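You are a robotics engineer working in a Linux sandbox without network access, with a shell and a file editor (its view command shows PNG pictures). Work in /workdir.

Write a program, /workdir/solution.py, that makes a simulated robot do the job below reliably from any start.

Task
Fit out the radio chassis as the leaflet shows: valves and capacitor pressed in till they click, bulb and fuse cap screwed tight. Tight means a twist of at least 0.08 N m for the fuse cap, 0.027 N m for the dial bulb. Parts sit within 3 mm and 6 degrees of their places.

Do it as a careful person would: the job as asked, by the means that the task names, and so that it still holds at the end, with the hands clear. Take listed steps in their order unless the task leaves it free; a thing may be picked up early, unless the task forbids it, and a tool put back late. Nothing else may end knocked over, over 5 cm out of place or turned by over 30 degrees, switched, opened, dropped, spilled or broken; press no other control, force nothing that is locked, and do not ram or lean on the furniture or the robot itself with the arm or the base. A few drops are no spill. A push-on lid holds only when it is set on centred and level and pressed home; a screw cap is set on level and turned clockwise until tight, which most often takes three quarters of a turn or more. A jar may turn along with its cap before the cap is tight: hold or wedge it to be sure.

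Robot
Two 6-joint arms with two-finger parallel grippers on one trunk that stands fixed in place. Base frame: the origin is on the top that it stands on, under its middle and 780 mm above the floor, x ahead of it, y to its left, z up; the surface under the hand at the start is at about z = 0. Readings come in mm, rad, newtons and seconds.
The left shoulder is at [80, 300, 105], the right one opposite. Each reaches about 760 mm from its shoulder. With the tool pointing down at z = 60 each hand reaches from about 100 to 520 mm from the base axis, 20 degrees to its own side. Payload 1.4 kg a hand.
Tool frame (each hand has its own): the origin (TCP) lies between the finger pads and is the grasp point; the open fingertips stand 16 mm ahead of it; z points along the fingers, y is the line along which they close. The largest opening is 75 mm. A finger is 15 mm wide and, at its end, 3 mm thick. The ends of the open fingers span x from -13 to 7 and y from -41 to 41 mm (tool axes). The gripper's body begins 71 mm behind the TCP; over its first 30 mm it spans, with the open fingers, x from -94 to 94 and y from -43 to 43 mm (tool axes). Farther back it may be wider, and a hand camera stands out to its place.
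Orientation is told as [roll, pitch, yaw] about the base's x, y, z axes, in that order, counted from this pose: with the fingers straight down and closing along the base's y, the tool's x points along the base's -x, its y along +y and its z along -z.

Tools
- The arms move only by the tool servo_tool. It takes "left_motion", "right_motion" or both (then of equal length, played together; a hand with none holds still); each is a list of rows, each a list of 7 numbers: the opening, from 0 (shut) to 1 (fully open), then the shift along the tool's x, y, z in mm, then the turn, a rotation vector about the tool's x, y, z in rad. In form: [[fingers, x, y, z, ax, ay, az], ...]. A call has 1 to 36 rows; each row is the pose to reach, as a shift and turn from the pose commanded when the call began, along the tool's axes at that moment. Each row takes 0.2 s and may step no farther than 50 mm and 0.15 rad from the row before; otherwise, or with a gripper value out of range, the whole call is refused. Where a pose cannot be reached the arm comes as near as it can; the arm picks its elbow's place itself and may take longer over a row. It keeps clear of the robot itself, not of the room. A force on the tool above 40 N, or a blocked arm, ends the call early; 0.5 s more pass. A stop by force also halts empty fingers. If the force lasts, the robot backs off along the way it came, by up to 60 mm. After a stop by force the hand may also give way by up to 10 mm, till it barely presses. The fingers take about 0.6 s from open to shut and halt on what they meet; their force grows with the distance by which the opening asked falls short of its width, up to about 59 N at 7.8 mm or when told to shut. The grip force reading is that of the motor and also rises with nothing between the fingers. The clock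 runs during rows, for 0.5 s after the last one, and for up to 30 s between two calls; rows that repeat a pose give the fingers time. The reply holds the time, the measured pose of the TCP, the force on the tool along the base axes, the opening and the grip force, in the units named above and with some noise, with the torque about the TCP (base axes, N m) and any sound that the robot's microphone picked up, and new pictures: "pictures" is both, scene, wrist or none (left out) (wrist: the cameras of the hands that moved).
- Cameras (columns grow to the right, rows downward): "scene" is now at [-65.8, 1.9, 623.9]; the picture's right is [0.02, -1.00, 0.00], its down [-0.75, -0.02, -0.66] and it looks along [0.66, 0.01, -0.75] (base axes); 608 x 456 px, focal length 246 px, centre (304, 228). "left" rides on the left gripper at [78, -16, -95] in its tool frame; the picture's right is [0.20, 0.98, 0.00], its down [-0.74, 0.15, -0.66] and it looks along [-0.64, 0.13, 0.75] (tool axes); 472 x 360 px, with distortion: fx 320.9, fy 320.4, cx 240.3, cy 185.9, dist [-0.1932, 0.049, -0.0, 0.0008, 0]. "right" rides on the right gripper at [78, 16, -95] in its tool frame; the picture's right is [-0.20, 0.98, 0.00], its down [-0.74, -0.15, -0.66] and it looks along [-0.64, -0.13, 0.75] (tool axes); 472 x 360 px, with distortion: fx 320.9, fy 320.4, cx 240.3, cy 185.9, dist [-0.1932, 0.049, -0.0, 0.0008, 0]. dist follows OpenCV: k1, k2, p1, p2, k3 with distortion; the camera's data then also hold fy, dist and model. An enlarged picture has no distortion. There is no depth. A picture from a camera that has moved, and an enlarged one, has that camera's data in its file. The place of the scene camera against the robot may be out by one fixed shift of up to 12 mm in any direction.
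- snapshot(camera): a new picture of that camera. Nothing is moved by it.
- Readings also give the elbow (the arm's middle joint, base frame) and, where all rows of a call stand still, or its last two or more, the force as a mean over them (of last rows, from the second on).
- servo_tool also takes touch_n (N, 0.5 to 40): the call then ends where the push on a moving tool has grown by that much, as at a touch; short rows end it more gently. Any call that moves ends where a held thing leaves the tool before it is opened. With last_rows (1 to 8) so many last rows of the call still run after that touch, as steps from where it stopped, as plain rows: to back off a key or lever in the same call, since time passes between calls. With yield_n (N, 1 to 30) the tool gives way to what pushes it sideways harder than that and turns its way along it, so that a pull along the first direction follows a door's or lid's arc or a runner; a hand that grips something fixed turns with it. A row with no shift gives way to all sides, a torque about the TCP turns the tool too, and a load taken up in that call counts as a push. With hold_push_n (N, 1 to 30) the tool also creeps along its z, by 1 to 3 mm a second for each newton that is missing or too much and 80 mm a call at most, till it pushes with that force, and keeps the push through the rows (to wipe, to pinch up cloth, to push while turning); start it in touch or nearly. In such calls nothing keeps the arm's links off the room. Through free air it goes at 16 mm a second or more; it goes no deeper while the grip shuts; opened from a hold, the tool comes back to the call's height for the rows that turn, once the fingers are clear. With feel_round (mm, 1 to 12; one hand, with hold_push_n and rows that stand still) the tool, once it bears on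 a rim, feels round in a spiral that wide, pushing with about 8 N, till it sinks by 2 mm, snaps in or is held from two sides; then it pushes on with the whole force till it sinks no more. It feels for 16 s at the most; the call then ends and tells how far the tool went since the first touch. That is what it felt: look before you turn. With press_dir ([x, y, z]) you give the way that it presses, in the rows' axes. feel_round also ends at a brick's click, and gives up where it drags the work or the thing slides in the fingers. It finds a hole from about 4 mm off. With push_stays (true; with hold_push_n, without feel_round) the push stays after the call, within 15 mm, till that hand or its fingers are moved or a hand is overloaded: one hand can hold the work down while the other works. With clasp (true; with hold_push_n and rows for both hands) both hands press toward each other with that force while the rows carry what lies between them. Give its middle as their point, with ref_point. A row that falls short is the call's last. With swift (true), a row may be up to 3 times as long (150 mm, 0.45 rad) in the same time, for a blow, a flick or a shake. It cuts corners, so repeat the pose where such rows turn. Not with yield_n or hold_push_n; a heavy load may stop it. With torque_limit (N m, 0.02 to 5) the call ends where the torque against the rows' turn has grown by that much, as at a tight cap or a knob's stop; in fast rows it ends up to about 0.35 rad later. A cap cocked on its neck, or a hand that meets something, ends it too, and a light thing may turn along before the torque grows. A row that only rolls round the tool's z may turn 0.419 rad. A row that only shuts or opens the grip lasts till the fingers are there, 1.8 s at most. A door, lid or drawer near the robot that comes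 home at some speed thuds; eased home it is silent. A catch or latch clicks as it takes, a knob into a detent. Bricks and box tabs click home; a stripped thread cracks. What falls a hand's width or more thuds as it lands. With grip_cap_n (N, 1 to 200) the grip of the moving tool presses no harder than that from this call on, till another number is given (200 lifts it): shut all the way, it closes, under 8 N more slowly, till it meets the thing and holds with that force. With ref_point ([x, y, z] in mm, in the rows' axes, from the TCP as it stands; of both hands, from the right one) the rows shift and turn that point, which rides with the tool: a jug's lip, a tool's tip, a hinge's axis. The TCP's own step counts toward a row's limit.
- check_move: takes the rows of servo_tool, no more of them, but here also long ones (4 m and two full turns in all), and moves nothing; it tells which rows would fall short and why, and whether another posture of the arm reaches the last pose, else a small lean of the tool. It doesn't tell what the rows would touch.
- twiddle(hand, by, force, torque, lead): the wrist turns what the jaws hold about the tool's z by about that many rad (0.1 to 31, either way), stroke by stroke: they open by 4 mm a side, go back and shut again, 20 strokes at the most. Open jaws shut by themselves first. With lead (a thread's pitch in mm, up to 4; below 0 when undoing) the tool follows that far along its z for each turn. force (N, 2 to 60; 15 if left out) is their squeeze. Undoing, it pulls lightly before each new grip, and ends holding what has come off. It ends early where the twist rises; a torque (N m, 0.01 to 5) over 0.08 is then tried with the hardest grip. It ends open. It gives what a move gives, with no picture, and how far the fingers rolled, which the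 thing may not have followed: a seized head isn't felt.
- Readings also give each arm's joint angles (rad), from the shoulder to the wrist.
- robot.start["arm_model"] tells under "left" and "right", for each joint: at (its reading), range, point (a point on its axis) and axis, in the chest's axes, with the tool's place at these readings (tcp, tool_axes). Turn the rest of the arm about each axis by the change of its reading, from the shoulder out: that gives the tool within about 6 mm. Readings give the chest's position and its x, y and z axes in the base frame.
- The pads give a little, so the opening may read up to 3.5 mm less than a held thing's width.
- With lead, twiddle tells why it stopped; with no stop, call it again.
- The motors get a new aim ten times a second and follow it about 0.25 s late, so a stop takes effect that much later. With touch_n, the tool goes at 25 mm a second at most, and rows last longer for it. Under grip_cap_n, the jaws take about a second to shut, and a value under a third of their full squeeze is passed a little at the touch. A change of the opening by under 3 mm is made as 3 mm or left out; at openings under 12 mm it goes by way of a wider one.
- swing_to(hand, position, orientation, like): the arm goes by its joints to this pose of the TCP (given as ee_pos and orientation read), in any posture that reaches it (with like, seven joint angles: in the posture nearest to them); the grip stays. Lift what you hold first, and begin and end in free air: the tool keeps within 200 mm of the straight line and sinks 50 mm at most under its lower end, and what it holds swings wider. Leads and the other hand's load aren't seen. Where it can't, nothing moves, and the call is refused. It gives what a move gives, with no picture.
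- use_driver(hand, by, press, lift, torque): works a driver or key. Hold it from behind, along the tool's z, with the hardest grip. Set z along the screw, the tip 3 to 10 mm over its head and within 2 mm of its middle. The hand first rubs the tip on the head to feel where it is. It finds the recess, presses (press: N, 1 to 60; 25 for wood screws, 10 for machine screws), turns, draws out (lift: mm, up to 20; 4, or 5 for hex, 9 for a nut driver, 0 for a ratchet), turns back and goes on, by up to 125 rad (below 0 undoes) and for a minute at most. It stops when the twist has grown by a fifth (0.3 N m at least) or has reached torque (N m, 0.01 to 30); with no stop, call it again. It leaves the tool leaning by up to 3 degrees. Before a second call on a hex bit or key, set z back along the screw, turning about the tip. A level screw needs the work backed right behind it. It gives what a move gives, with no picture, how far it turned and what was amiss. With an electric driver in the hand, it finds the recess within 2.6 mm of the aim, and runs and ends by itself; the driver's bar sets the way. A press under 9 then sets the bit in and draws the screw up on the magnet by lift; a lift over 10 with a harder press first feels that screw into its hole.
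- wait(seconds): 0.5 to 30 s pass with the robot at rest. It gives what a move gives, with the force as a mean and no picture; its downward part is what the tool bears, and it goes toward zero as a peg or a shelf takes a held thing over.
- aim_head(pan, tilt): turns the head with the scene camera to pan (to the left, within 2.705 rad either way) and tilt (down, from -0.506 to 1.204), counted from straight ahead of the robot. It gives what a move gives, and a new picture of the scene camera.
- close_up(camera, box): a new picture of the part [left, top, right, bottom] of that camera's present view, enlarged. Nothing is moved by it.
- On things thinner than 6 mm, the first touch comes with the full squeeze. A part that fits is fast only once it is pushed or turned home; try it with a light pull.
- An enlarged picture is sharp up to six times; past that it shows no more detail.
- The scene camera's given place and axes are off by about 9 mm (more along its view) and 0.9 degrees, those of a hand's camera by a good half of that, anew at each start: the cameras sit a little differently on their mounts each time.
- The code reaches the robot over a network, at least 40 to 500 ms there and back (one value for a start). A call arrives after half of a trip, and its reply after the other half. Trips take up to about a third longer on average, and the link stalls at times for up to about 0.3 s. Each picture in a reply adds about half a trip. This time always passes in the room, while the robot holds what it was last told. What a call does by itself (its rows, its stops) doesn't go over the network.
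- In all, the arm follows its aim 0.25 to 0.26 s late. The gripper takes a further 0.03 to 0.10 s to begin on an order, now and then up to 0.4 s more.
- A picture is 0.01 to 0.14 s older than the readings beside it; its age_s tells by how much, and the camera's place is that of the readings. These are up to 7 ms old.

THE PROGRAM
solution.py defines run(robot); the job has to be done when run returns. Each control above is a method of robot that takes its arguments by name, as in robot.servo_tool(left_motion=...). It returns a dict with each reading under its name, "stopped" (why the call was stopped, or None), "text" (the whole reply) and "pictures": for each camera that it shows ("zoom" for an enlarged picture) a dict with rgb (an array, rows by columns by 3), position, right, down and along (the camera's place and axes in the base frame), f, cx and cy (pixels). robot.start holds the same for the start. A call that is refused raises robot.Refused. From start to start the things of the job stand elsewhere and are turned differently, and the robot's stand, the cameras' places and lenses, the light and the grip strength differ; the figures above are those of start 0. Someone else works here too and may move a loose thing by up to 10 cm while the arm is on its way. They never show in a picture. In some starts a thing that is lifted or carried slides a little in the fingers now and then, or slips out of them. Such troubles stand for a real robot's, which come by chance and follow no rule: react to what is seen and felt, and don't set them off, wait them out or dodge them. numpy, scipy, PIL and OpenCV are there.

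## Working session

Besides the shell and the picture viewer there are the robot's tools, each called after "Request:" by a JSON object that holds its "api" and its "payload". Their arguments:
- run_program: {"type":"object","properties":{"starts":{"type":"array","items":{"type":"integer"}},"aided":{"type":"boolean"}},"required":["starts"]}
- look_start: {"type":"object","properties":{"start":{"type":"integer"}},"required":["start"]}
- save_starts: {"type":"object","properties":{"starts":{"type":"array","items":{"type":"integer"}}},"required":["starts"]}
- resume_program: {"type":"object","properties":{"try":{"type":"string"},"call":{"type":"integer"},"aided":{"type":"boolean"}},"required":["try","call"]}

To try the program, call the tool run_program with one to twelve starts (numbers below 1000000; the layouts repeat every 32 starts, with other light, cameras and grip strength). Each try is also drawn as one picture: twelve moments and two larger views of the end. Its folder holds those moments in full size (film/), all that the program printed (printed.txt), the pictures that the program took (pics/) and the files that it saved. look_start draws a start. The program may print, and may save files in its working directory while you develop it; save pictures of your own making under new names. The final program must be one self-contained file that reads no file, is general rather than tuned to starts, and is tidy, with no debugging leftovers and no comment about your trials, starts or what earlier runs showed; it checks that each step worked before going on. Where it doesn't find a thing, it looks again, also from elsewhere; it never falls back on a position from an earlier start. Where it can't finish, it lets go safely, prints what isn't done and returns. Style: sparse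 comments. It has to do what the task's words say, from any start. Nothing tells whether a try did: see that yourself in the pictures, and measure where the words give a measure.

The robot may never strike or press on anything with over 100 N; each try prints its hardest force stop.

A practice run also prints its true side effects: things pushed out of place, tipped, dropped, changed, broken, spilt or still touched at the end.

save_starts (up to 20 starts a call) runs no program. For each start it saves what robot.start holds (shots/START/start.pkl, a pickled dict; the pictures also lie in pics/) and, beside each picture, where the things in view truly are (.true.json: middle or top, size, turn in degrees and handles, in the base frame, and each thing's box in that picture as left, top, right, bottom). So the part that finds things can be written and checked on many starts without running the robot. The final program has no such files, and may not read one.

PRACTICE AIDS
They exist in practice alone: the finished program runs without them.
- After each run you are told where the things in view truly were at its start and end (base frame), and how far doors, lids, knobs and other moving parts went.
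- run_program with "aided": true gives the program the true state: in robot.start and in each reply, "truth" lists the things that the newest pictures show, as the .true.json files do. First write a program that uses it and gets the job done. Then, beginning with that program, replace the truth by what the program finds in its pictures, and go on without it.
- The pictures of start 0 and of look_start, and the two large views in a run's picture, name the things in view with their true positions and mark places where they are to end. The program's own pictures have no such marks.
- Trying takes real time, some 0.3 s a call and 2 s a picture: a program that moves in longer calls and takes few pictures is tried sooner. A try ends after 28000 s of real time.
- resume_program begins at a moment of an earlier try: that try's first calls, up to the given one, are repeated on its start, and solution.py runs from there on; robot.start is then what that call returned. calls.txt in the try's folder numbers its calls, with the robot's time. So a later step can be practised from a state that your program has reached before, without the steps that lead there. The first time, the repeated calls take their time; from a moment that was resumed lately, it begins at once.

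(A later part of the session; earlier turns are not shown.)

```bash
cd /workdir && ls -la && wc -l src/*.py
```

```text
total 308
drwxr-xr-x 12 agent agent  4096 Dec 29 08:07 .
drwxr-xr-x 22 root  root   4096 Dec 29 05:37 ..
drwxr-xr-x  2 agent agent  4096 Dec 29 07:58 __pycache__
-rwxr-xr-x  1 agent agent   198 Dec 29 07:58 build.sh
-rw-r--r--  1 agent agent  2274 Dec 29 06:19 cal2.py
-rw-r--r--  1 agent agent  2174 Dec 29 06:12 cal3.py
-rw-r--r--  1 agent agent  5202 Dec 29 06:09 cal_chassis.py
-rw-r--r--  1 agent agent  4123 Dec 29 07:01 cal_coil.py
-rw-r--r--  1 agent agent  1666 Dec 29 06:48 cal_fing.py
-rw-r--r--  1 agent agent   852 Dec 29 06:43 cal_fing2.py
-rw-r--r--  1 agent agent  2034 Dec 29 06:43 cal_fing3.py
-rw-r--r--  1 agent agent  3450 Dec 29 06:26 cal_parts.py
-rw-r--r--  1 agent agent  4970 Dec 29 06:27 cal_parts2.py
-rw-r--r--  1 agent agent  2040 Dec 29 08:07 data.py
-rw-r--r--  1 agent agent  2198 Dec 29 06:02 exp1.py
-rw-r--r--  1 agent agent  1673 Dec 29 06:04 exp2.py
-rw-r--r--  1 agent agent  5445 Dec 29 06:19 exp3.py
-rw-r--r--  1 agent agent 11508 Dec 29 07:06 exp4.py
-rw-r--r--  1 agent agent  8714 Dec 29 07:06 exp5.py
-rw-r--r--  1 agent agent  7556 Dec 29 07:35 exp6.py
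-rw-r--r--  1 agent agent   896 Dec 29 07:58 exp7.py
-rw-r--r--  1 agent agent 18430 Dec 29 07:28 exp_b.py
-rw-r--r--  1 agent agent  1554 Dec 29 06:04 exp_base.py
-rwxr-xr-x  1 agent agent   167 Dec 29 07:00 f.sh
-rw-r--r--  1 agent agent  1220 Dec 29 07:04 layouts.py
-rw-r--r--  1 agent agent   177 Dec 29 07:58 lib.py
-rw-r--r--  1 agent agent   108 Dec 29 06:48 lib_old.py
-rw-r--r--  1 agent agent   730 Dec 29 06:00 mont.py
-rwxr-xr-x  1 agent agent   193 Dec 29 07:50 n.sh
drwxr-xr-x  2 agent agent  4096 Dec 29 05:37 pics
-rwxr-xr-x  1 agent agent   114 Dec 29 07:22 py
drwxr-xr-x 28 agent agent  4096 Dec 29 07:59 runs
drwxr-xr-x 18 agent agent  4096 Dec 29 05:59 shots
-rw-r--r--  1 agent agent   996 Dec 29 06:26 show_parts.py
-rw-r--r--  1 agent agent 58829 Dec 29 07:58 solution.py
drwxr-xr-x  2 agent agent  4096 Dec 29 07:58 src
drwxr-xr-x  2 agent agent  4096 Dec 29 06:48 src_old
drwxr-xr-x  2 agent agent  4096 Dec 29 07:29 src_v2
drwxr-xr-x  2 agent agent  4096 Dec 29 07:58 src_v3
drwxr-xr-x  3 agent agent  4096 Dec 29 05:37 start0
-rw-r--r--  1 agent agent  1300 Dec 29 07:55 t_chassis.py
-rw-r--r--  1 agent agent  2672 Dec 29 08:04 t_col.py
-rw-r--r--  1 agent agent  1565 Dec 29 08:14 t_find.py
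-rw-r--r--  1 agent agent  1573 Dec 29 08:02 t_gt.py
-rw-r--r--  1 agent agent  1273 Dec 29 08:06 t_land.py
-rw-r--r--  1 agent agent  2932 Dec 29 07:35 t_plan.py
-rw-r--r--  1 agent agent   723 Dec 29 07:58 t_survey.py
drwxr-xr-x  2 agent agent  4096 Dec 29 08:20 tmp
-rw-r--r--  1 agent agent  1114 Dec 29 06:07 tools.py
   25 src/aid.py
  243 src/arm.py
  133 src/bench.py
   44 src/chassis.py
   34 src/dev.py
  258 src/find.py
    1 src/job.py
  147 src/kin.py
   66 src/look.py
  180 src/model.py
  208 src/plan.py
  219 src/vis.py
 1558 total
```

```bash
cd /workdir && cat src/kin.py src/vis.py
```

```text
"""Fits out the radio chassis: finds each part, stands it up if need be, and sets it in its socket."""
import cv2
import numpy as np
from scipy import ndimage
from scipy.spatial import ConvexHull
from scipy.spatial.transform import Rotation as Rot

cv2.setNumThreads(1)

# ---------------------------------------------------------------- geometry

UP = np.array([0.0, 0.0, 1.0])
DOWN = np.diag([-1.0, 1.0, -1.0])


def unit(v):
    v = np.asarray(v, float)
    return v / np.maximum(np.linalg.norm(v, axis=-1, keepdims=True), 1e-12)


def rot(v):
    return Rot.from_rotvec(v).as_matrix()


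def about(axis, angle):
    """Turns about the x, y or z axis, as 4 x 4 matrices."""
    T = np.zeros(np.shape(angle) + (4, 4)) + np.eye(4)
    i, j = (axis + 1) % 3, (axis + 2) % 3
    T[..., i, i] = T[..., j, j] = np.cos(angle)
    T[..., j, i] = np.sin(angle)
    T[..., i, j] = -np.sin(angle)
    return T


def pose(R, p):
    T = np.eye(4)
    T[:3, :3], T[:3, 3] = R, p
    return T


def shift(p):
    T = np.zeros(np.shape(p)[:-1] + (4, 4)) + np.eye(4)
    T[..., :3, 3] = p
    return T


def inv(T):
    return np.linalg.inv(T)


def apply(T, P):
    P = np.asarray(P, float)
    return P @ np.swapaxes(T[..., :3, :3], -1, -2) + (T[..., None, :3, 3] if T.ndim > 2 and P.ndim > 1 else T[..., :3, 3])


def shifted(x):
    return pose(rot(x[3:6]), x[:3])


def twist_of(T):
    return np.r_[T[:3, 3], Rot.from_matrix(T[:3, :3]).as_rotvec()]


def between(A, B, share):
    return A @ shifted(share * twist_of(inv(A) @ B))


def angle_between(a, b):
    return np.arccos(np.clip((unit(a) * unit(b)).sum(-1), -1, 1))


def turn_to(a, b):
    """The least turn that takes direction a to b."""
    return pose(rot(unit(np.cross(a, b)) * angle_between(a, b)), [0, 0, 0])


def corners(lo, hi):
    return np.array([[x, y, z] for x in (lo[0], hi[0]) for y in (lo[1], hi[1]) for z in (lo[2], hi[2])], float)


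def heading(azimuth, lean, roll=0.0):
    """Tool axes that lean from straight down toward the azimuth, the camera underneath."""
    return rot([0, 0, azimuth]) @ rot([0, -lean, 0]) @ DOWN @ rot([0, 0, roll])


class Block:
    """A convex body, for hiding what lies behind it."""

    def __init__(self, points):
        hull = ConvexHull(points)
        self.points = hull.points[hull.vertices]
        self.planes = np.unique(hull.equations.round(4), axis=0)
        self.centre = (self.points.max(0) + self.points.min(0)) / 2
        self.radius = np.linalg.norm(self.points - self.centre, axis=1).max()

    def entry(self, P, d, grow):
        """After what share of the way d from each point the body is met; infinite where it is not."""
        P, d = np.broadcast_arrays(P, d)
        t = np.clip(((self.centre - P) * d).sum(1) / (d * d).sum(1), 0, 1)
        near = np.linalg.norm(P + t[:, None] * d - self.centre, axis=1) < self.radius + grow
        share = np.full(len(P), np.inf)
        if near.any():
            out = P[near] @ self.planes[:, :3].T + self.planes[:, 3] - grow
            rate = d[near] @ self.planes[:, :3].T
            t = -out / np.where(np.abs(rate) < 1e-9, 1e-9, rate)
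            enter = np.where(rate < 0, t, 0).max(1, initial=0)
            share[near] = np.where(enter < np.where(rate >= 0, t, 1).min(1, initial=1), enter, np.inf)
        return share

    def hides(self, P, eye, grow):
        return np.isfinite(self.entry(P, eye - P, grow))


class Solid:
    """A box, or with two half sizes a cylinder, to keep clear of."""

    def __init__(self, T, half):
        self.back, self.half = inv(T).astype(np.float32), np.array(half, np.float32)

    def distance(self, P):
        x, y, z = self.back[:3, :3] @ P.reshape(-1, 3).T + self.back[:3, 3:]
        sides = [np.sqrt(x * x + y * y)] if len(self.half) == 2 else [np.abs(x), np.abs(y)]
        d = np.array(sides + [np.abs(z)]) - self.half[:, None]
        return (np.sqrt((np.maximum(d, 0) ** 2).sum(0)) + np.minimum(d.max(0), 0)).reshape(P.shape[:-1])


def box_solid(lo, hi, T=np.eye(4)):
    return Solid(T @ shift((np.array(lo) + hi) / 2), (np.array(hi) - lo) / 2)


def rod_solid(a, b, radius):
    return Solid(shift((a + b) / 2) @ turn_to(UP, b - a + 1e-6), [radius, np.linalg.norm(b - a) / 2])


def clearance(groups, solids, enough):
    """The least gap to any solid, for groups of balls (centres for each alternative, radii)."""
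    gap = np.full(len(groups[0][0]), float(enough))
    for P, radii in groups:
        P = P.astype(np.float32)
        middle = P.mean(1)
        size = (np.linalg.norm(P[0] - middle[0], axis=1) + radii).max()
        for solid in solids:
            near = (solid.distance(middle) - size < gap) & (gap > -8)
            if near.any():
                gap[near] = np.minimum(gap[near], (solid.distance(P[near]) - radii).min(1))
    return gap


# ---------------------------------------------------------------- pictures

def camera_pose(pic):
    R = np.array([pic['right'], pic['down'], pic['along']], float).T
    return pose(Rot.from_matrix(R).as_matrix(), pic['position'])


class View:
    """An undistorted picture. T is the camera's pose in the chassis frame, given its pose as read."""

    def __init__(self, pic):
        self.rgb = np.asarray(pic['rgb'], np.uint8)
        self.h, self.w = self.rgb.shape[:2]
        self.f = pic['f']
        self.c = np.array([pic['cx'], pic['cy']]) - 0.5
        self.given = camera_pose(pic)
        self.T = self.given
        self.tone = np.log(cv2.GaussianBlur(self.rgb.astype(np.float32), (0, 0), 0.7) + 30)
        self.covers = []
        self.colours = self.depth = None
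        self.cache = {}

    def pixels(self, Pc):
        return self.c + self.f * Pc[..., :2] / np.maximum(Pc[..., 2:], 1.0)

    def project(self, P):
        return self.pixels(apply(inv(self.T), P))

    def rays(self, uv):
        uv = np.asarray(uv, float)
        return np.concatenate([(uv - self.c) / self.f, np.ones(uv.shape[:-1] + (1,))], -1) @ self.T[:3, :3].T

    def on_plane(self, uv, z):
        d = self.rays(uv)
        return self.T[:3, 3] + d * ((z - self.T[2, 3]) / np.minimum(d[..., 2:], -1e-6))

    def shows(self, uv, border=2):
        ok = (uv[..., 0] > border) & (uv[..., 0] < self.w - 1 - border)
        ok &= (uv[..., 1] > border) & (uv[..., 1] < self.h - 1 - border)
        return ok

    def lookup(self, image, uv):
        return image[np.clip(uv[..., 1] + 0.5, 0, self.h - 1).astype(int), np.clip(uv[..., 0] + 0.5, 0, self.w - 1).astype(int)]

    def edges_along(self, uv, normal, reach):
        """The strongest edges on each normal: their offsets in pixels and their strengths in 0..1."""
        s = np.arange(-np.ceil(reach) - 2, np.ceil(reach) + 3)
        line = uv[:, None] + s[None, :, None] * normal[:, None]
        along = normal[:, None, ::-1] * [1, -1]
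        prof = sum(cv2.remap(self.tone, (line + k * along).astype(np.float32), None, cv2.INTER_LINEAR,
                             borderMode=cv2.BORDER_REPLICATE) for k in (-2, -1, 0, 1, 2)) / 5
        d = prof[:, 2:] - prof[:, :-2]
        grey = d.mean(2, keepdims=True)
        mag = np.sqrt(grey[..., 0] ** 2 + 2 * ((d - grey) ** 2).sum(2))
        a, b, c = mag[:, :-2], mag[:, 1:-1], mag[:, 2:]
        peak = np.where((b > a) & (b >= c), b, 0)
        at = s[2:-2] + np.clip(0.5 * (a - c) / np.minimum(a - 2 * b + c, -1e-9), -0.5, 0.5)
        best = np.argsort(-peak, 1)[:, :6]
        peak = np.take_along_axis(peak, best, 1)
        return np.take_along_axis(at, best, 1), peak ** 2 / (peak ** 2 + 0.07 ** 2)

    def oriented(self, spread):
        """For each of 12 normal directions, how strong an edge lies within about `spread` pixels."""
        spread = int(round(spread))
        if spread not in self.cache:
            tone = cv2.GaussianBlur(self.tone, (0, 0), 0.8)
            grey = tone.mean(2, keepdims=True)
            tone = grey / 3 ** 0.5 + 2 ** 0.5 * (tone - grey)
            gx, gy = (cv2.Sobel(tone, cv2.CV_32F, *k, scale=0.25) for k in ((1, 0), (0, 1)))
            xx, yy, xy = (cv2.GaussianBlur((p * q).sum(2), (0, 0), 1.0) for p, q in ((gx, gx), (gy, gy), (gx, gy)))
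            power, angle = np.hypot(xx - yy, 2 * xy), np.arctan2(2 * xy, xx - yy)
            strength = power / (power + 0.045 ** 2)
            disc = cv2.getStructuringElement(cv2.MORPH_ELLIPSE, (2 * spread + 1,) * 2)
            maps = []
            for k in range(12):
                m = (strength * np.exp(3.0 * (np.cos(angle - k * np.pi / 6) - 1))).astype(np.float32)
                maps.append(cv2.blur(cv2.dilate(m, disc), (spread // 2 * 2 + 1,) * 2))
            self.cache[spread] = np.stack([(255 * m).astype(np.uint8) for m in maps], -1)
        return self.cache[spread]

    def edge_support(self, uv, tangent, spread):
        k = np.round(np.arctan2(tangent[..., 0], -tangent[..., 1]) * 12 / np.pi).astype(int) % 12
        v = np.clip(uv[..., 1] + 0.5, 0, self.h - 1).astype(int)
        return self.oriented(spread)[v, np.clip(uv[..., 0] + 0.5, 0, self.w - 1).astype(int), k] / np.float32(255)

    def hues(self):
        """Brightness, warmth and redness against yellowness, as logarithms."""
        logs = np.log(cv2.GaussianBlur(self.rgb.astype(np.float32), (0, 0), 1.0) + 6)
        return logs @ np.array([[1 / 3, 1, 1], [1 / 3, 0, -2], [1 / 3, -1, 1]], np.float32)


def circle(r, z, step, centre=(0, 0)):
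    a = np.linspace(0, 2 * np.pi, max(8, int(2 * np.pi * r / step)), endpoint=False)
    out = np.c_[np.cos(a), np.sin(a), 0 * a]
    return r * out + [centre[0], centre[1], z], np.c_[-out[:, 1], out[:, 0], 0 * a], out


def segment(a, b, step):
    a, b = np.asarray(a, float), np.asarray(b, float)
    n = max(1, int(np.linalg.norm(b - a) / step))
    return a + ((np.arange(n) + 0.5) / n)[:, None] * (b - a), np.tile(unit(b - a), (n, 1))


def box_edges(lo, hi, eye, step, rounded=0.0, inner=True):
    """The outline of a box as seen from the eye, and the edges inside it."""
    ends, lines = np.array([np.add(lo, rounded), np.subtract(hi, rounded)], float), []
    for k in range(3):
        across = [(k + 1) % 3, (k + 2) % 3]
        for sides in ([0, 0], [0, 1], [1, 0], [1, 1]):
            a, b = ends.copy()
            a[across] = b[across] = ends[sides, across]
            out = np.zeros(3)
            out[across] = np.subtract(sides, 0.5)
            facing = ((eye - a) * out > 0).sum()
            if facing == 1:
                normal = np.cross(b - a, eye - a)
                out = normal * np.sign(normal @ out)
            if facing == 1 or (facing and inner):
                lines.append(segment(a + rounded * unit(out), b + rounded * unit(out), step))
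    return lines


def lathe_edges(profile, marks, eye, step):
    """Outline of a turned body (profile: height, radius) and its marked circles, as seen from the eye."""
    lines, across, bearing = [], np.hypot(eye[0], eye[1]) + 1e-9, np.arctan2(eye[1], eye[0])
    normals = [unit([z1 - z0, r0 - r1]) for (z0, r0), (z1, r1) in zip(profile, profile[1:])]
    for (z0, r0), (z1, r1), (nr, nz) in zip(profile, profile[1:], normals):
        c = (r0 - nz * (eye[2] - z0) / nr) / across if abs(nr) > 1e-6 else 2
        if abs(c) < 1:
            for a in (bearing + np.arccos(c), bearing - np.arccos(c)):
                lines.append(segment([r0 * np.cos(a), r0 * np.sin(a), z0], [r1 * np.cos(a), r1 * np.sin(a), z1], step))
    for (z, r), before, after in zip(profile[1:], normals, normals[1:]):
        P, tangent, out = circle(r, z, step)
        radial = out @ eye - r
        one, other = (n[0] * radial + n[1] * (eye[2] - z) > 0 for n in (before, after))
        keep = one | other if z in marks else one ^ other
        lines.append((P[keep], tangent[keep]))
    return lines


def joined(lines):
    return np.vstack([P for P, _ in lines]), np.vstack([t for _, t in lines])


def hidden(P, eye, bodies, grow=-0.4):
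    """Which points are covered by any of the bodies, given as (block, its pose)."""
    gone = np.zeros(len(P), bool)
    for block, T in bodies:
        back = inv(T)
        gone |= block.hides(apply(back, P), apply(back, eye), grow)
    return gone


class Fit:
    """Moves model contours onto picture edges, from coarse to fine, under a Gaussian prior.

    sights: (view, contour) pairs, contour(eye, step) giving points and tangents in the body's frame.
    place(x): the body's pose in the camera of each sight. prior(x): whitened residuals.
    """

    def __init__(self, sights, place, prior, x, widths, step=2.0):
        self.x = np.array(x, float)
        for width in widths:
            found = [self.gather(view, contour, T, width, step) for (view, contour), T in zip(sights, place(self.x))]
            for shrink in (1.0, 1.0, 0.7, 0.7):
                self.step(found, place, prior, width * shrink)
        self.found = [self.gather(view, contour, T, widths[-1], step) for (view, contour), T in zip(sights, place(self.x))]
        self.hits = [(power * np.exp(-0.5 * (at / max(1.0, 0.45 * scale)) ** 2)).max(1, initial=0)
                     for _, _, _, _, at, power, scale in self.found]
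        self.count = sum(len(h) for h in self.hits)
        self.score = sum(h.sum() for h in self.hits) / max(self.count, 20)

    @staticmethod
    def gather(view, contour, T, width, step):
        P, tangent = contour(inv(T)[:3, 3], step)
        Pc = apply(T, P)
        uv = view.pixels(Pc)
        d = view.pixels(apply(T, P + 0.1 * tangent)) - uv
        length = np.linalg.norm(d, axis=1)
        ok = view.shows(uv, 3) & (Pc[:, 2] > 20) & (length > 0.025 * view.f / np.maximum(Pc[:, 2], 20))
        if not ok.any():
            return view, P[ok], uv[ok], uv[ok], np.zeros((0, 1)), np.zeros((0, 1)), 1.0
        normal = d[ok, ::-1] * [1, -1] / length[ok, None]
        scale = view.f / np.median(Pc[ok, 2])
        at, power = view.edges_along(uv[ok], normal, max(2.5, 2.5 * width * scale))
        return view, P[ok], uv[ok], normal, at, power, scale

    def step(self, found, place, prior, width):
        def offsets(x):
            return np.concatenate([((view.pixels(apply(T, P)) - uv) * normal).sum(1)
                                   for (view, P, uv, normal, *_), T in zip(found, place(x))] + [prior(x)])

        now = offsets(self.x)
        aim, weight, start = np.zeros(len(now)), np.ones(len(now)), 0
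        for _, P, _, _, at, power, scale in found:
            part = slice(start, start + len(P))
            start += len(P)
            sigma = max(0.8, width * scale)
            w = power * np.exp(-0.5 * ((at - now[part, None]) / sigma) ** 2)
            total = w.sum(1)
            aim[part] = (w * at).sum(1) / (total + 1e-12)
            weight[part] = total / (total + 0.25) / (2 * sigma) ** 2
        J = np.array([(offsets(self.x + 1e-4 * e) - now) / 1e-4 for e in np.eye(len(self.x))]).T
        self.information = (J * weight[:, None]).T @ J + 1e-9 * np.eye(len(self.x))
        self.x = self.x + np.linalg.solve(self.information, J.T @ (weight * (aim - now)))


def whitener(information, slip, wobble):
    return inv(np.linalg.cholesky(inv(information) + np.diag([slip] * 3 + [wobble] * 3) ** 2))


def box_round(Pc, f, centre, size):
    """The box of a camera's picture that holds these points (camera frame), with a border."""
    uv = centre + f * Pc[:, :2] / np.maximum(Pc[:, 2:], 10)
    half = np.maximum(np.ptp(uv, axis=0) * 0.55 + 6, 0.085 * np.array(size))
    half = min((half / size).max(), 0.5) * np.array(size)
    middle = np.clip((uv.max(0) + uv.min(0)) / 2, half, size - half)
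    return [float(v) for v in np.r_[middle - half, middle + half]]
```

```bash
cd /workdir && cat src/model.py src/arm.py
```

```text
# ---------------------------------------------------------------- the kit, in the chassis frame (mm)

PLATE = 56.8
BOARD = 9.0
# x, y, outer radius, inner radius, height
TUBES = {
    'bulb': (-7.55, -146.0, 7.45, 5.0, 9.6),
    'fuse': (45.7, -135.95, 10.0, 6.4, 19.7),
    'large valve': (40.65, 43.25, 20.3, 16.75, 8.5),
    'capacitor': (40.65, -18.2, 18.85, 15.15, 8.5),
    'red valve': (40.65, -77.6, 17.35, 13.65, 8.5),
    'left': (-39.8, 125.8, 14.8, 11.25, 8.5),
    'middle': (-39.8, 13.05, 14.8, 11.25, 8.5),
    'right': (-39.8, -99.7, 14.8, 11.25, 8.5),
}
FRAMES = {'silver coil': (-39.8, 69.4, 15.5, 13.4, 8.45), 'copper coil': (-39.8, -43.3, 15.5, 13.4, 8.45)}
SOCKETS = {**TUBES, **FRAMES}
BODY = ([-80, -162, BOARD], [80, 162, PLATE])
CORE = ([23.2, 88.85, PLATE], [58.4, 153.7, PLATE + 51.5])
WINDING = ([11, 100, PLATE + 6], [71, 143, PLATE + 46])
KNOBS = [([-94, y - 12, 25], [-80, y + 12, 52]) for y in (-135, 135)]
CHASSIS = [Block(corners(*box)) for box in [BODY, CORE, WINDING] + KNOBS]
BOARD_BOX = ([-115, -375, 0], [115, 375, BOARD])
HOLDERS = [(-75, -215, 12.5, 8), (-75, -277, 12, 8)]
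LEAFLET, LEAFLET_POSE = ([0, -212, 0], [60, 212, 330]), shift([117, 0, 0]) @ about(1, 0.63)
FURNITURE = [(block, np.eye(4)) for block in CHASSIS] + [(Block(corners(*LEAFLET)), LEAFLET_POSE)]
FIXTURES = [box_solid(*box) for box in [BODY, CORE, WINDING] + KNOBS] + [box_solid(*LEAFLET, LEAFLET_POSE)]
FIXTURES += [Solid(shift([x, y, BOARD]), [r, h]) for x, y, r, h in HOLDERS]
FIXTURES += [Solid(shift([x, y, PLATE]), [r] * (1 + (name in FRAMES)) + [h]) for name, (x, y, r, _, h) in SOCKETS.items()]
PLATE_SPOTS = [(-55, -138), (-38, -138), (-60, -14), (-60, 41), (-60, -72), (-60, 98), (0, -110)]
FLOORS = [box_solid(*BOARD_BOX), box_solid([-900, -900, -80], [900, 900, 0])]


def chassis_edges(eye, step):
    lines = []
    for x, y, outer, inner, h in TUBES.values():
        lines += [circle(r, PLATE + h, step, (x, y))[:2] for r in (outer, inner)]
        P, tangent, out = circle(outer, PLATE, step, (x, y))
        near = out @ (eye - [x, y, 0]) > outer
        lines.append((P[near], tangent[near]))
        P, tangent, _ = circle(inner, PLATE, step, (x, y))
        mouth = P + (eye - P) * h / max(eye[2] - PLATE, 1)
        clear = np.hypot(mouth[:, 0] - x, mouth[:, 1] - y) < inner - 0.5
        lines.append((P[clear], tangent[clear]))
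    for x, y, outer, inner, h in FRAMES.values():
        lines += box_edges([x - outer, y - outer, PLATE], [x + outer, y + outer, PLATE + h], eye, step)
        rim = corners([x - inner, y - inner, PLATE + h], [x + inner, y + inner, PLATE + h])[[0, 2, 6, 4, 0]]
        lines += [segment(a, b, step) for a, b in zip(rim, rim[1:])]
    rim = corners([-79.2, -162, PLATE], [79.2, 162, PLATE])[[0, 2, 6, 4, 0]]
    lines += [segment(a, b, 2 * step) for a, b in zip(rim, rim[1:])]
    lines += [circle(2.2, PLATE + 1.1, step, (-73.2, y))[:2] for y in np.linspace(-154, 154, 6)]
    lines += box_edges(*CORE, eye, 1.5 * step)
    P, tangent = joined(lines)
    seen = ~(CHASSIS[1].hides(P, eye, -1) | CHASSIS[2].hides(P, eye, 1))
    return P[seen], tangent[seen]


def landmarks(eye, step):
    P, tangent = joined(box_edges(*BOARD_BOX, eye, 3 * step) + [circle(r, BOARD + h, step, (x, y))[:2] for x, y, r, h in HOLDERS])
    seen = ~hidden(P, eye, FURNITURE)
    return joined([(P[seen], tangent[seen]), chassis_edges(eye, step)])


# ranges of brightness, warmth and redness against the board
COLOURS = {
    'dark': [(-9, -0.45), (-0.45, 0.1), (-0.1, 0.2)],
    'grey': [(-0.9, 0.35), (-0.5, -0.14), (-0.08, 0.15)],
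    'metal': [(-0.4, 9), (-0.55, -0.14), (-0.1, 0.15)],
    'amber': [(-0.8, 9), (0.1, 1.2), (-0.9, -0.22)],
    'red': [(-9, 9), (0, 1.5), (0.4, 2)],
    'blue': [(-9, 9), (-1.5, -0.5), (-0.05, 0.4)],
    'copper': [(-9, 9), (0.52, 2), (-0.35, 0.35)],
}


class Kind:
    """A kind of part: its outline as (height, radius), the circles that show on it, where to grip it, and its colours upward."""

    def __init__(self, name, outline, marks, grips, zones, core=None, square=False, rise=35, squeeze=200):
        self.name, self.outline, self.marks, self.grips, self.square = name, outline, marks, grips, square
        self.borders, self.colours = zones[1::2], np.array([list(COLOURS).index(colour) for colour in zones[::2]])
        self.length, self.radius = outline[-1][0], max(r for _, r in outline)
        self.rise, self.squeeze = rise, squeeze
        self.usual = 0.65 if core else 0.73 if 'metal' == zones[-1] else 0.77  # how well it matches a picture
        self.core = []
        if core:
            low, high, disc, stem = core
            self.core = [(low, 0), (low, disc), (low + 0.6, disc), (low + 0.6, stem),
                         (high - 0.6, stem), (high - 0.6, disc), (high, disc), (high, 0)]
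        r = self.radius
        self.box = ([-r, -r, 0], [r, r, self.length])
        rings = [circle(r, z, r / 2)[0] for z, r in outline if r > 0]
        self.block = Block(corners(*self.box) if square else np.vstack(rings))
        self.middle = shift([0, 0, self.length / 2])

    def width(self, height):
        return 2 * np.interp(height + np.arange(-8, 9), *np.array(self.outline).T).max()

    def contour(self, eye, step):
        if self.square:
            dot = [circle(3.9, self.length + 0.5, step)[:2]] if eye[2] > self.length + 10 else []
            return joined(box_edges(*self.box, eye, step, 1.0, step >= 2) + dot)
        lines = lathe_edges(self.outline, self.marks, eye, step)
        if self.core:
            lines += lathe_edges(self.core, [self.core[2][0], self.core[5][0]], eye, step)
        return joined(lines)

    def solid(self, T):
        return Solid(T @ self.middle, [self.radius] * (1 + self.square) + [self.length / 2])

    def balls(self):
        radius = self.radius * (1.3 if self.square else 1.05)
        heights = np.linspace(0.7 * radius, self.length - 0.7 * radius, 5)
        return np.c_[heights[:, None] * UP, np.full(5, radius)]


SMALL = Kind('small valve', [(0, 0), (0, 9.8), (1.4, 10.7), (20, 10.7), (20.1, 10.55), (53, 10.5), (59.1, 8), (62, 2.3), (62, 0)],
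             [20], [42, 34], ['dark', 20, 'grey'], core=(23.4, 45.6, 8.1, 5.4))
LARGE = Kind('large valve', [(0, 0), (0, 15.6), (1.2, 16.4), (19.6, 16.4), (19.7, 14.5), (23.9, 15.15), (54.7, 19.5),
                             (74.1, 14.05), (83.8, 13.5), (91, 4.05), (91, 0)], [19.6], [54], ['dark', 20, 'grey'],
             core=(22.7, 74.3, 11.8, 8.1))
RED = Kind('red valve', [(0, 0), (0, 13.15), (19.6, 13.15), (25.1, 13.45), (47.1, 15.8), (67.4, 11.55), (79, 4), (79, 0)],
           [0, 19.6, 79], [47], ['dark', 20, 'red'])
CAPACITOR = Kind('capacitor', [(0, 0), (0, 13.85), (1.7, 14.85), (49.6, 15), (55.9, 15.05), (66.6, 14.6), (68, 12.2), (68, 0)],
                 [49.6, 55.9, 68], [48, 38], ['blue', 50, 'metal', 56, 'blue'])
BULB = Kind('bulb', [(0, 0), (0, 3.7), (1.4, 4.7), (11.8, 4.9), (16.9, 7.8), (28.5, 7.7), (31.7, 5.7), (34, 3.8), (34, 0)],
            [11.8], [24], ['amber'], squeeze=25)
FUSE = Kind('fuse', [(0, 0), (0, 6.35), (6.6, 6.45), (29, 6.45), (36, 6.35), (36, 0)], [0, 6.6, 29, 36], [30], ['metal'])
CAP = Kind('fuse cap', [(0, 0), (0, 10.4), (0, 13.35), (30, 13.35), (30, 0)], [0, 30], [20], ['dark'])
CAN = Kind('screening can', [(0, 0), (0, 16.75), (12.3, 16.85), (54.4, 16.85), (67.7, 16.7), (70, 15.05), (70, 4.85), (70, 0)],
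           [0, 12.3, 54.4, 67.7, 70], [48, 38], ['dark', 0, 'metal'], rise=72)
COPPER, SILVER = (Kind(name, [(0, 0), (0, 13), (56, 13), (56, 0)], [], [44, 36], [colour], square=True)
                  for name, colour in [('copper coil', 'copper'), ('silver coil', 'metal')])
KINDS = [BULB, FUSE, CAP, LARGE, CAPACITOR, RED, SMALL, CAN, COPPER, SILVER]

# ---------------------------------------------------------------- the hand, in the tool frame

FULL = 75.0
TIP = 16.8
FINGER_OUTLINE = np.array([[-39, 1.4, -23.5], [-5, -0.2, 14.9], [6.5, 0.3, 17], [7.65, 2.6, 16.5], [8, 7.4, -11], [8.1, 23.8, -50.5]])
FINGER = [Block([[-5, 0, 15], [6.5, 0, 17], [7.6, 2.6, 16.5], [-5, 2.6, 15], [8, 0.5, -11], [8, 7.4, -11], [-28, 1, -11], [-28, 6, -11]]),
          Block([[8, 0.5, -11], [8, 7.4, -11], [-28, 1, -11], [-28, 6, -11], [9, 2, -60], [9, 25, -60], [8.1, 24, -50],
                 [-80, 2, -60], [-80, 25, -60]])]
PALM = Block(corners([-94, -45, -101], [12, 45, -60]))


def finger_edges(opening):
    def contour(eye, step):
        sides = [(FINGER_OUTLINE + [0, opening / 2, 0]) * [1, s, 1] for s in (1, -1)]
        return joined([segment(a, b, step) for side in sides for a, b in zip(side, side[1:])])
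    return contour


def finger_balls():
    balls = []
    for z in (TIP - 0.5, 12, 7, 1, -5, -11, -19, -28, -38, -48, -58):
        back = max(-5.5 - 1.2 * (TIP - z), -86)
        thick = np.interp(-z, [-TIP, 11, 50], [2.6, 7.4, 24])
        margin = np.interp(-z, [-TIP, 0, 50], [0.5, 1.0, 4.0])
        for x in np.linspace(back, 7.6, 3 + int((7.6 - back) / (9 if z > -12 else 22))):
            balls += [[x, 0.5 + margin, z, margin], [x, thick, z, margin]]
    return np.array(balls)


FINGER_BALLS = finger_balls()
PALM_BALLS = np.array([[x, y, -80, 18] for x in (-80, -42, -4) for y in (-34, 0, 34)] + [[-44, 0, z, 40] for z in (-115, -150)]
                      + [[x, 0, -104, 16] for x in (25, 50)], float)


def hand_balls(opening, side):
    """Groups of balls (x, y, z, radius) that cover the hand."""
    fingers = np.vstack([(FINGER_BALLS + [0, opening / 2, 0, 0]) * [1, s, 1, 1] for s in (1, -1)])
    ends = fingers[:, 2] > -20
    return [fingers[ends], fingers[~ends], np.vstack([PALM_BALLS, [78, -16 * side, -95, 24]])]


def hand_covers(T, opening):
    return [(block, T @ np.diag([1, s, 1, 1]) @ shift([0, opening / 2, 0])) for block in FINGER for s in (1, -1)] + [(PALM, T)]


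# ---------------------------------------------------------------- the arms

JOINTS = [0, 1, 3, 4, 5, 6]
LINKS = np.array([[20, 0, 0], [0, 0, 264.0], [-60, 0, 245.0], [0, 0, 74.05], [44.05, 0, 166.33]])
LINK_MASS = np.array([1.47, 0.98, 0.47, 0.4, 0.75])
# shift and turn of the foot, joint offsets, give per N m, shift and turn of the camera
CAL_SPREAD = np.r_[[12] * 3, 0.004, 0.004, 0.02, [0.02] * 3, [0.06] * 3, 1e-4, 0.001, 0.002, 0.004, 0.004, 1e-4, [7] * 3, [0.008] * 3]
CAL_USUAL = np.r_[np.zeros(12), 0, 0.0005, 0.0015, 0.003, 0.003, 0, np.zeros(6)]


def frames(q):
    """Shoulder, elbow, wrist pitch, wrist yaw and tool for joint angles q, from the arm's foot."""
    q = np.moveaxis(np.asarray(q, float), -1, 0)
    found = [about(2, q[0]) @ shift(LINKS[0])]
    for angle, link in zip(q[1:4], LINKS[1:4]):
        found.append(found[-1] @ about(1, angle) @ shift(link))
    return found + [found[-1] @ about(0, q[4]) @ about(2, q[5]) @ shift(LINKS[4])]


def angles_for(T):
    """Inverse of frames; beyond reach the elbow comes out straight."""
    wrist = apply(T, -LINKS[4])
    yaw = np.arctan2(wrist[..., 1], wrist[..., 0])
    M = about(2, -yaw) @ T
    pitch = np.arctan2(M[..., 0, 2], M[..., 2, 2]) % (2 * np.pi)
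    r = np.hypot(wrist[..., 0], wrist[..., 1]) - LINKS[0, 0] - LINKS[3, 2] * np.sin(pitch)
    z = wrist[..., 2] - LINKS[3, 2] * np.cos(pitch)
    upper, fore = np.linalg.norm(LINKS[1:3], axis=1)
    bend = np.arccos(np.clip((r * r + z * z - upper ** 2 - fore ** 2) / (2 * upper * fore), -1, 1))
    shoulder = np.arctan2(r, z) - np.arctan2(fore * np.sin(bend), upper + fore * np.cos(bend))
    elbow = bend - np.arctan2(LINKS[2, 0], LINKS[2, 2])
    return np.stack([yaw, shoulder, elbow, pitch - shoulder - elbow, -np.arcsin(np.clip(M[..., 1, 2], -1, 1)),
                     np.arctan2(M[..., 1, 0], M[..., 1, 1])], -1)


def gravity_load(q):
    F = frames(q)
    points = np.array([np.zeros(3)] + [f[:3, 3] for f in F[:4]] + [F[3][:3, 3]])
    axes = np.array([UP] + [F[0][:3, 1]] * 3 + [F[3][:3, 0], F[4][:3, 2]])
    centres = np.vstack([(points[1:4] + points[2:5]) / 2, apply(F[4], [[-44, 0, -131], [-44, 0, -90]])])
    lever = centres[None] - points[:, None]
    moment = axes[:, None, 1] * lever[..., 0] - axes[:, None, 0] * lever[..., 1]
    return (moment * np.triu(np.ones((6, 5)), -1)) @ LINK_MASS * 9.81e-3


class Arm:
    """One arm, with the model that maps its readings to where the hand truly is."""

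    def __init__(self, robot, hand):
        self.robot, self.hand = robot, hand
        self.side = side = 1 if hand == 'left' else -1
        start, model = robot.start, robot.start['arm_model'][hand]
        chest = pose(np.array(start['chest axes']).T, start['chest position'])
        self.root = chest @ shift([*model['point'][0][:2], model['point'][1][2]])
        ends = (np.array(model['range'])[JOINTS].T - [0, 0, 0, 0, np.pi / 2, 0]) * [-side, 1, 1, 1, -side, -side]
        self.lo, self.hi = np.maximum(ends.min(0), [-1.9, -0.9, 0.45, -9, -1.35, -9]), np.minimum(ends.max(0), [1.9, 9, 2.8, 9, 1.35, 9])
        self.reply = start
        self.grip = 1.0
        self.load = self.hold = None
        self.stand = self.nudge = np.eye(4)
        self.cal = CAL_USUAL.copy()
        self.sightings = []
        self.finger_sighting = None
        self.mount = inv(self.read) @ camera_pose(start['pictures'][hand])
        self.looks = 1

    def reading(self, name):
        return self.reply[self.hand + '_' + name]

    @property
    def opening(self):
        return self.reading('opening')

    @property
    def read(self):
        return pose(Rot.from_euler('xyz', self.reading('orientation')).as_matrix() @ DOWN, self.reading('ee_pos'))

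    @property
    def motors(self):
        return angles_for(inv(self.root) @ self.read)

    @property
    def foot(self):
        return self.nudge @ self.stand @ self.root @ shifted(self.cal[:6])

    @property
    def held(self):
        return self.T @ self.hold

    @property
    def rest(self):
        return self.stand @ pose(heading(self.side * 0.35, 0.75), [280, self.side * 380, 320])

    @property
    def lens(self):
        return self.mount @ shifted(self.cal[18:])

    def slack(self, q):
        return self.cal[6:12] + self.cal[12:18] * gravity_load(q)

    @property
    def q(self):
        return self.motors + self.slack(self.motors)

    @property
    def T(self):
        return self.tool_at(self.q)

    def tool_at(self, q):
        return self.foot @ frames(q)[4]

    def joints_for(self, T):
        return angles_for(inv(self.foot) @ T)

    def room(self, q):
        """How far the joints are from their nearest stop."""
        q = q - self.slack(np.array([0, 0.5, 1.3, 1.0, 0, 0]))
        return np.minimum(q - self.lo, self.hi - q).min(-1)

    def reading_for(self, q):
        return self.root @ frames(q - self.slack(q - self.slack(q)))[4]

    def calibrate(self):
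        def misfit(cal):
            foot, lens = self.stand @ self.root @ shifted(cal[:6]), self.mount @ shifted(cal[18:])
            tools = frames(motors + cal[6:12] + cal[12:18] * loads)[4]
            errors = np.array(backs) @ foot @ tools @ lens
            errors = np.c_[errors[:, :3, 3], Rot.from_matrix(errors[:, :3, :3]).as_rotvec()]
            found = [np.einsum('kij,kj->ki', weights, errors).ravel(), (cal - CAL_USUAL) / CAL_SPREAD]
            if self.finger_sighting:
                found.append(self.finger_sighting[1] @ twist_of(self.finger_sighting[0] @ lens))
            return np.concatenate(found)

        motors, loads, backs, weights = (np.array(column) for column in zip(*self.sightings))
        count = 6 * len(motors)
        for _ in range(3):
            r = misfit(self.cal)
            J = np.array([(misfit(self.cal + 1e-3 * s) - r) / 1e-3 for s in np.diag(CAL_SPREAD)]).T
            w = np.r_[np.repeat(1 / (1 + (r[:count].reshape(-1, 6) ** 2).sum(1) / 40), 6), np.ones(len(r) - count)]
            self.cal = self.cal - CAL_SPREAD * np.linalg.solve((J * w[:, None]).T @ J, J.T @ (w * r))

    def add_sighting(self, view, information):
        self.sightings.append((view.motors, gravity_load(view.motors), inv(view.T), whitener(information, 0.4, 0.0015)))
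        self.calibrate()
        self.nudge = np.eye(4)

    def look(self, box=(0, 0, 472, 360)):
        view = View(self.robot.close_up(camera=self.hand, box=[float(b) for b in box])['pictures']['zoom'])
        self.looks += 1
        if self.looks < 8:
            self.mount = between(self.mount, inv(self.read) @ view.given, 1 / self.looks)
        view.motors = angles_for(inv(self.root) @ view.given @ inv(self.mount))
        view.tool = self.tool_at(view.motors + self.slack(view.motors))
        view.T = view.tool @ self.lens
        view.covers = hand_covers(view.tool, self.opening)
        return view

    def look_at(self, points):
        return self.look(box_round(apply(inv(self.T @ self.lens), points), 300, (240, 186), (472, 360)))

    def send(self, rows, **options):
        rows = [[float(v) for v in row] for row in rows]
        self.reply = self.robot.servo_tool(**{self.hand + '_motion': rows}, **options)
        return self.reply

    def follow(self, path, step=40.0, turn=0.13, **options):
        """Runs through the joint angles in turn, by straight lines between them."""
        dense = [self.q]
        for q in path:
            dense += list(np.linspace(dense[-1], q, int(np.abs(q - dense[-1]).max() / 0.02) + 2)[1:])
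        poses = frames(dense)[4]
        gaps = inv(poses[:-1]) @ poses[1:]
        effort = np.maximum(np.linalg.norm(gaps[:, :3, 3], axis=1) / step, Rot.from_matrix(gaps[:, :3, :3]).magnitude() / turn)
        way = np.r_[0, np.cumsum(effort + 1e-6)]
        marks = np.linspace(0, way[-1], int(way[-1] * 1.1) + 2)[1:]
        if len(marks) > 2:
            marks = np.r_[0.4 * marks[0], marks[:-1], marks[-1] - 0.3 * marks[0], marks[-1]]
        goals = [self.reading_for(np.array([np.interp(m, way, column) for column in np.array(dense).T])) for m in marks]
        for chunk in np.array_split(np.arange(len(goals)), (len(goals) + 17) // 18):
            back = inv(self.read)
            if self.send([[self.grip, *twist_of(back @ goals[k])] for k in chunk], **options)['stopped']:
                return False
        return True

    def glide(self, *goals, step=15.0, **options):
        """Takes the tool along straight lines."""
        poses = [self.T]
        for T in goals:
            poses += [between(poses[-1], T, share) for share in np.linspace(0, 1, 7)[1:]]
        return self.follow(self.joints_for(np.array(poses[1:])), step, 0.1, **options)

    def trace(self, base, poses, **options):
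        """One row for each pose, as a move from the base pose: the load that the arm bears now stays on."""
        q = self.joints_for(np.array([base] + list(poses)))
        back = inv(self.reading_for(q[0]))
        return self.send([[self.grip, *twist_of(back @ self.reading_for(angles))] for angles in q[1:]], **options)

    def open_to(self, opening, rows=2, **options):
        self.grip = float(np.clip(opening / FULL, 0, 1))
        return self.send([[self.grip, 0, 0, 0, 0, 0, 0]] * rows, **options)

    def heard(self):
        return ' '.join(line for line in self.reply['text'].splitlines() if line.startswith('heard'))

    def push(self, force, rows, **options):
        return self.send([[self.grip, 0, 0, 0, 0, 0, 0]] * rows, hold_push_n=force, press_dir=self.row_axis(-UP), **options)

    def stir(self, centre, radii, force):
        """Presses down and goes round a centre, which is given from where the tool stands."""
        T, angles = self.T, np.arange(len(radii)) * np.pi / 4
        ring = np.c_[radii * np.cos(angles), radii * np.sin(angles), 0 * angles] + np.multiply(centre, [1, 1, 0])
        self.trace(T, shift(ring) @ T, hold_push_n=force, press_dir=self.row_axis(-UP))

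    def row_axis(self, direction):
        """A true direction, in the axes that the rows are told in."""
        return [float(v) for v in unit((inv(self.read) @ self.reading_for(self.joints_for(shift(8 * unit(direction)) @ self.T)))[:3, 3])]

    def gaps(self, q, opening, solids, held=None, enough=12.0, floors=()):
        """At each of the joint angles, how near the hand, its load and the forearm come to anything."""
        F = [self.foot @ f for f in frames(q)]
        groups = [(apply(F[4], balls[:, :3]), balls[:, 3]) for balls in hand_balls(opening, self.side)]
        shoulder, elbow, pitch, yaw = (f[:, None, :3, 3] for f in F[:4])
        palm, upper = groups[2][0] - shoulder, unit(elbow - shoulder)
        along = np.clip((palm * upper).sum(-1, keepdims=True), -100, LINKS[1, 2])
        own = (np.linalg.norm(palm - along * upper, axis=-1) - groups[2][1]).min(1) - 55
        groups.append((np.concatenate([elbow + s * (pitch - elbow) for s in (0, 0.25, 0.5, 0.75, 1)], 1), np.full(5, 48)))
        groups.append((yaw, np.full(1, 48)))
        if held:
            balls = held[0].balls()
            groups.append((apply(F[4] @ held[1], balls[:, :3]), balls[:, 3]))
        gap = np.where(own > 0, clearance(groups, solids, enough), own)
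        if floors:
            low = np.minimum((clearance(groups[:1], floors, 2) + 1) * enough / 3, clearance(groups[1:], floors, enough))
            gap = np.minimum(gap, low)
        return gap

    def solids(self):
        F = [self.foot @ f for f in frames(self.q)]
        points = [f[:3, 3] for f in F[:4]]
        return [rod_solid(a - 30 * unit(b - a), b + 30 * unit(b - a), 55) for a, b in zip(points, points[1:])] + [
            box_solid([-100, -70, -200], [100, 70, 25], F[4])]
```

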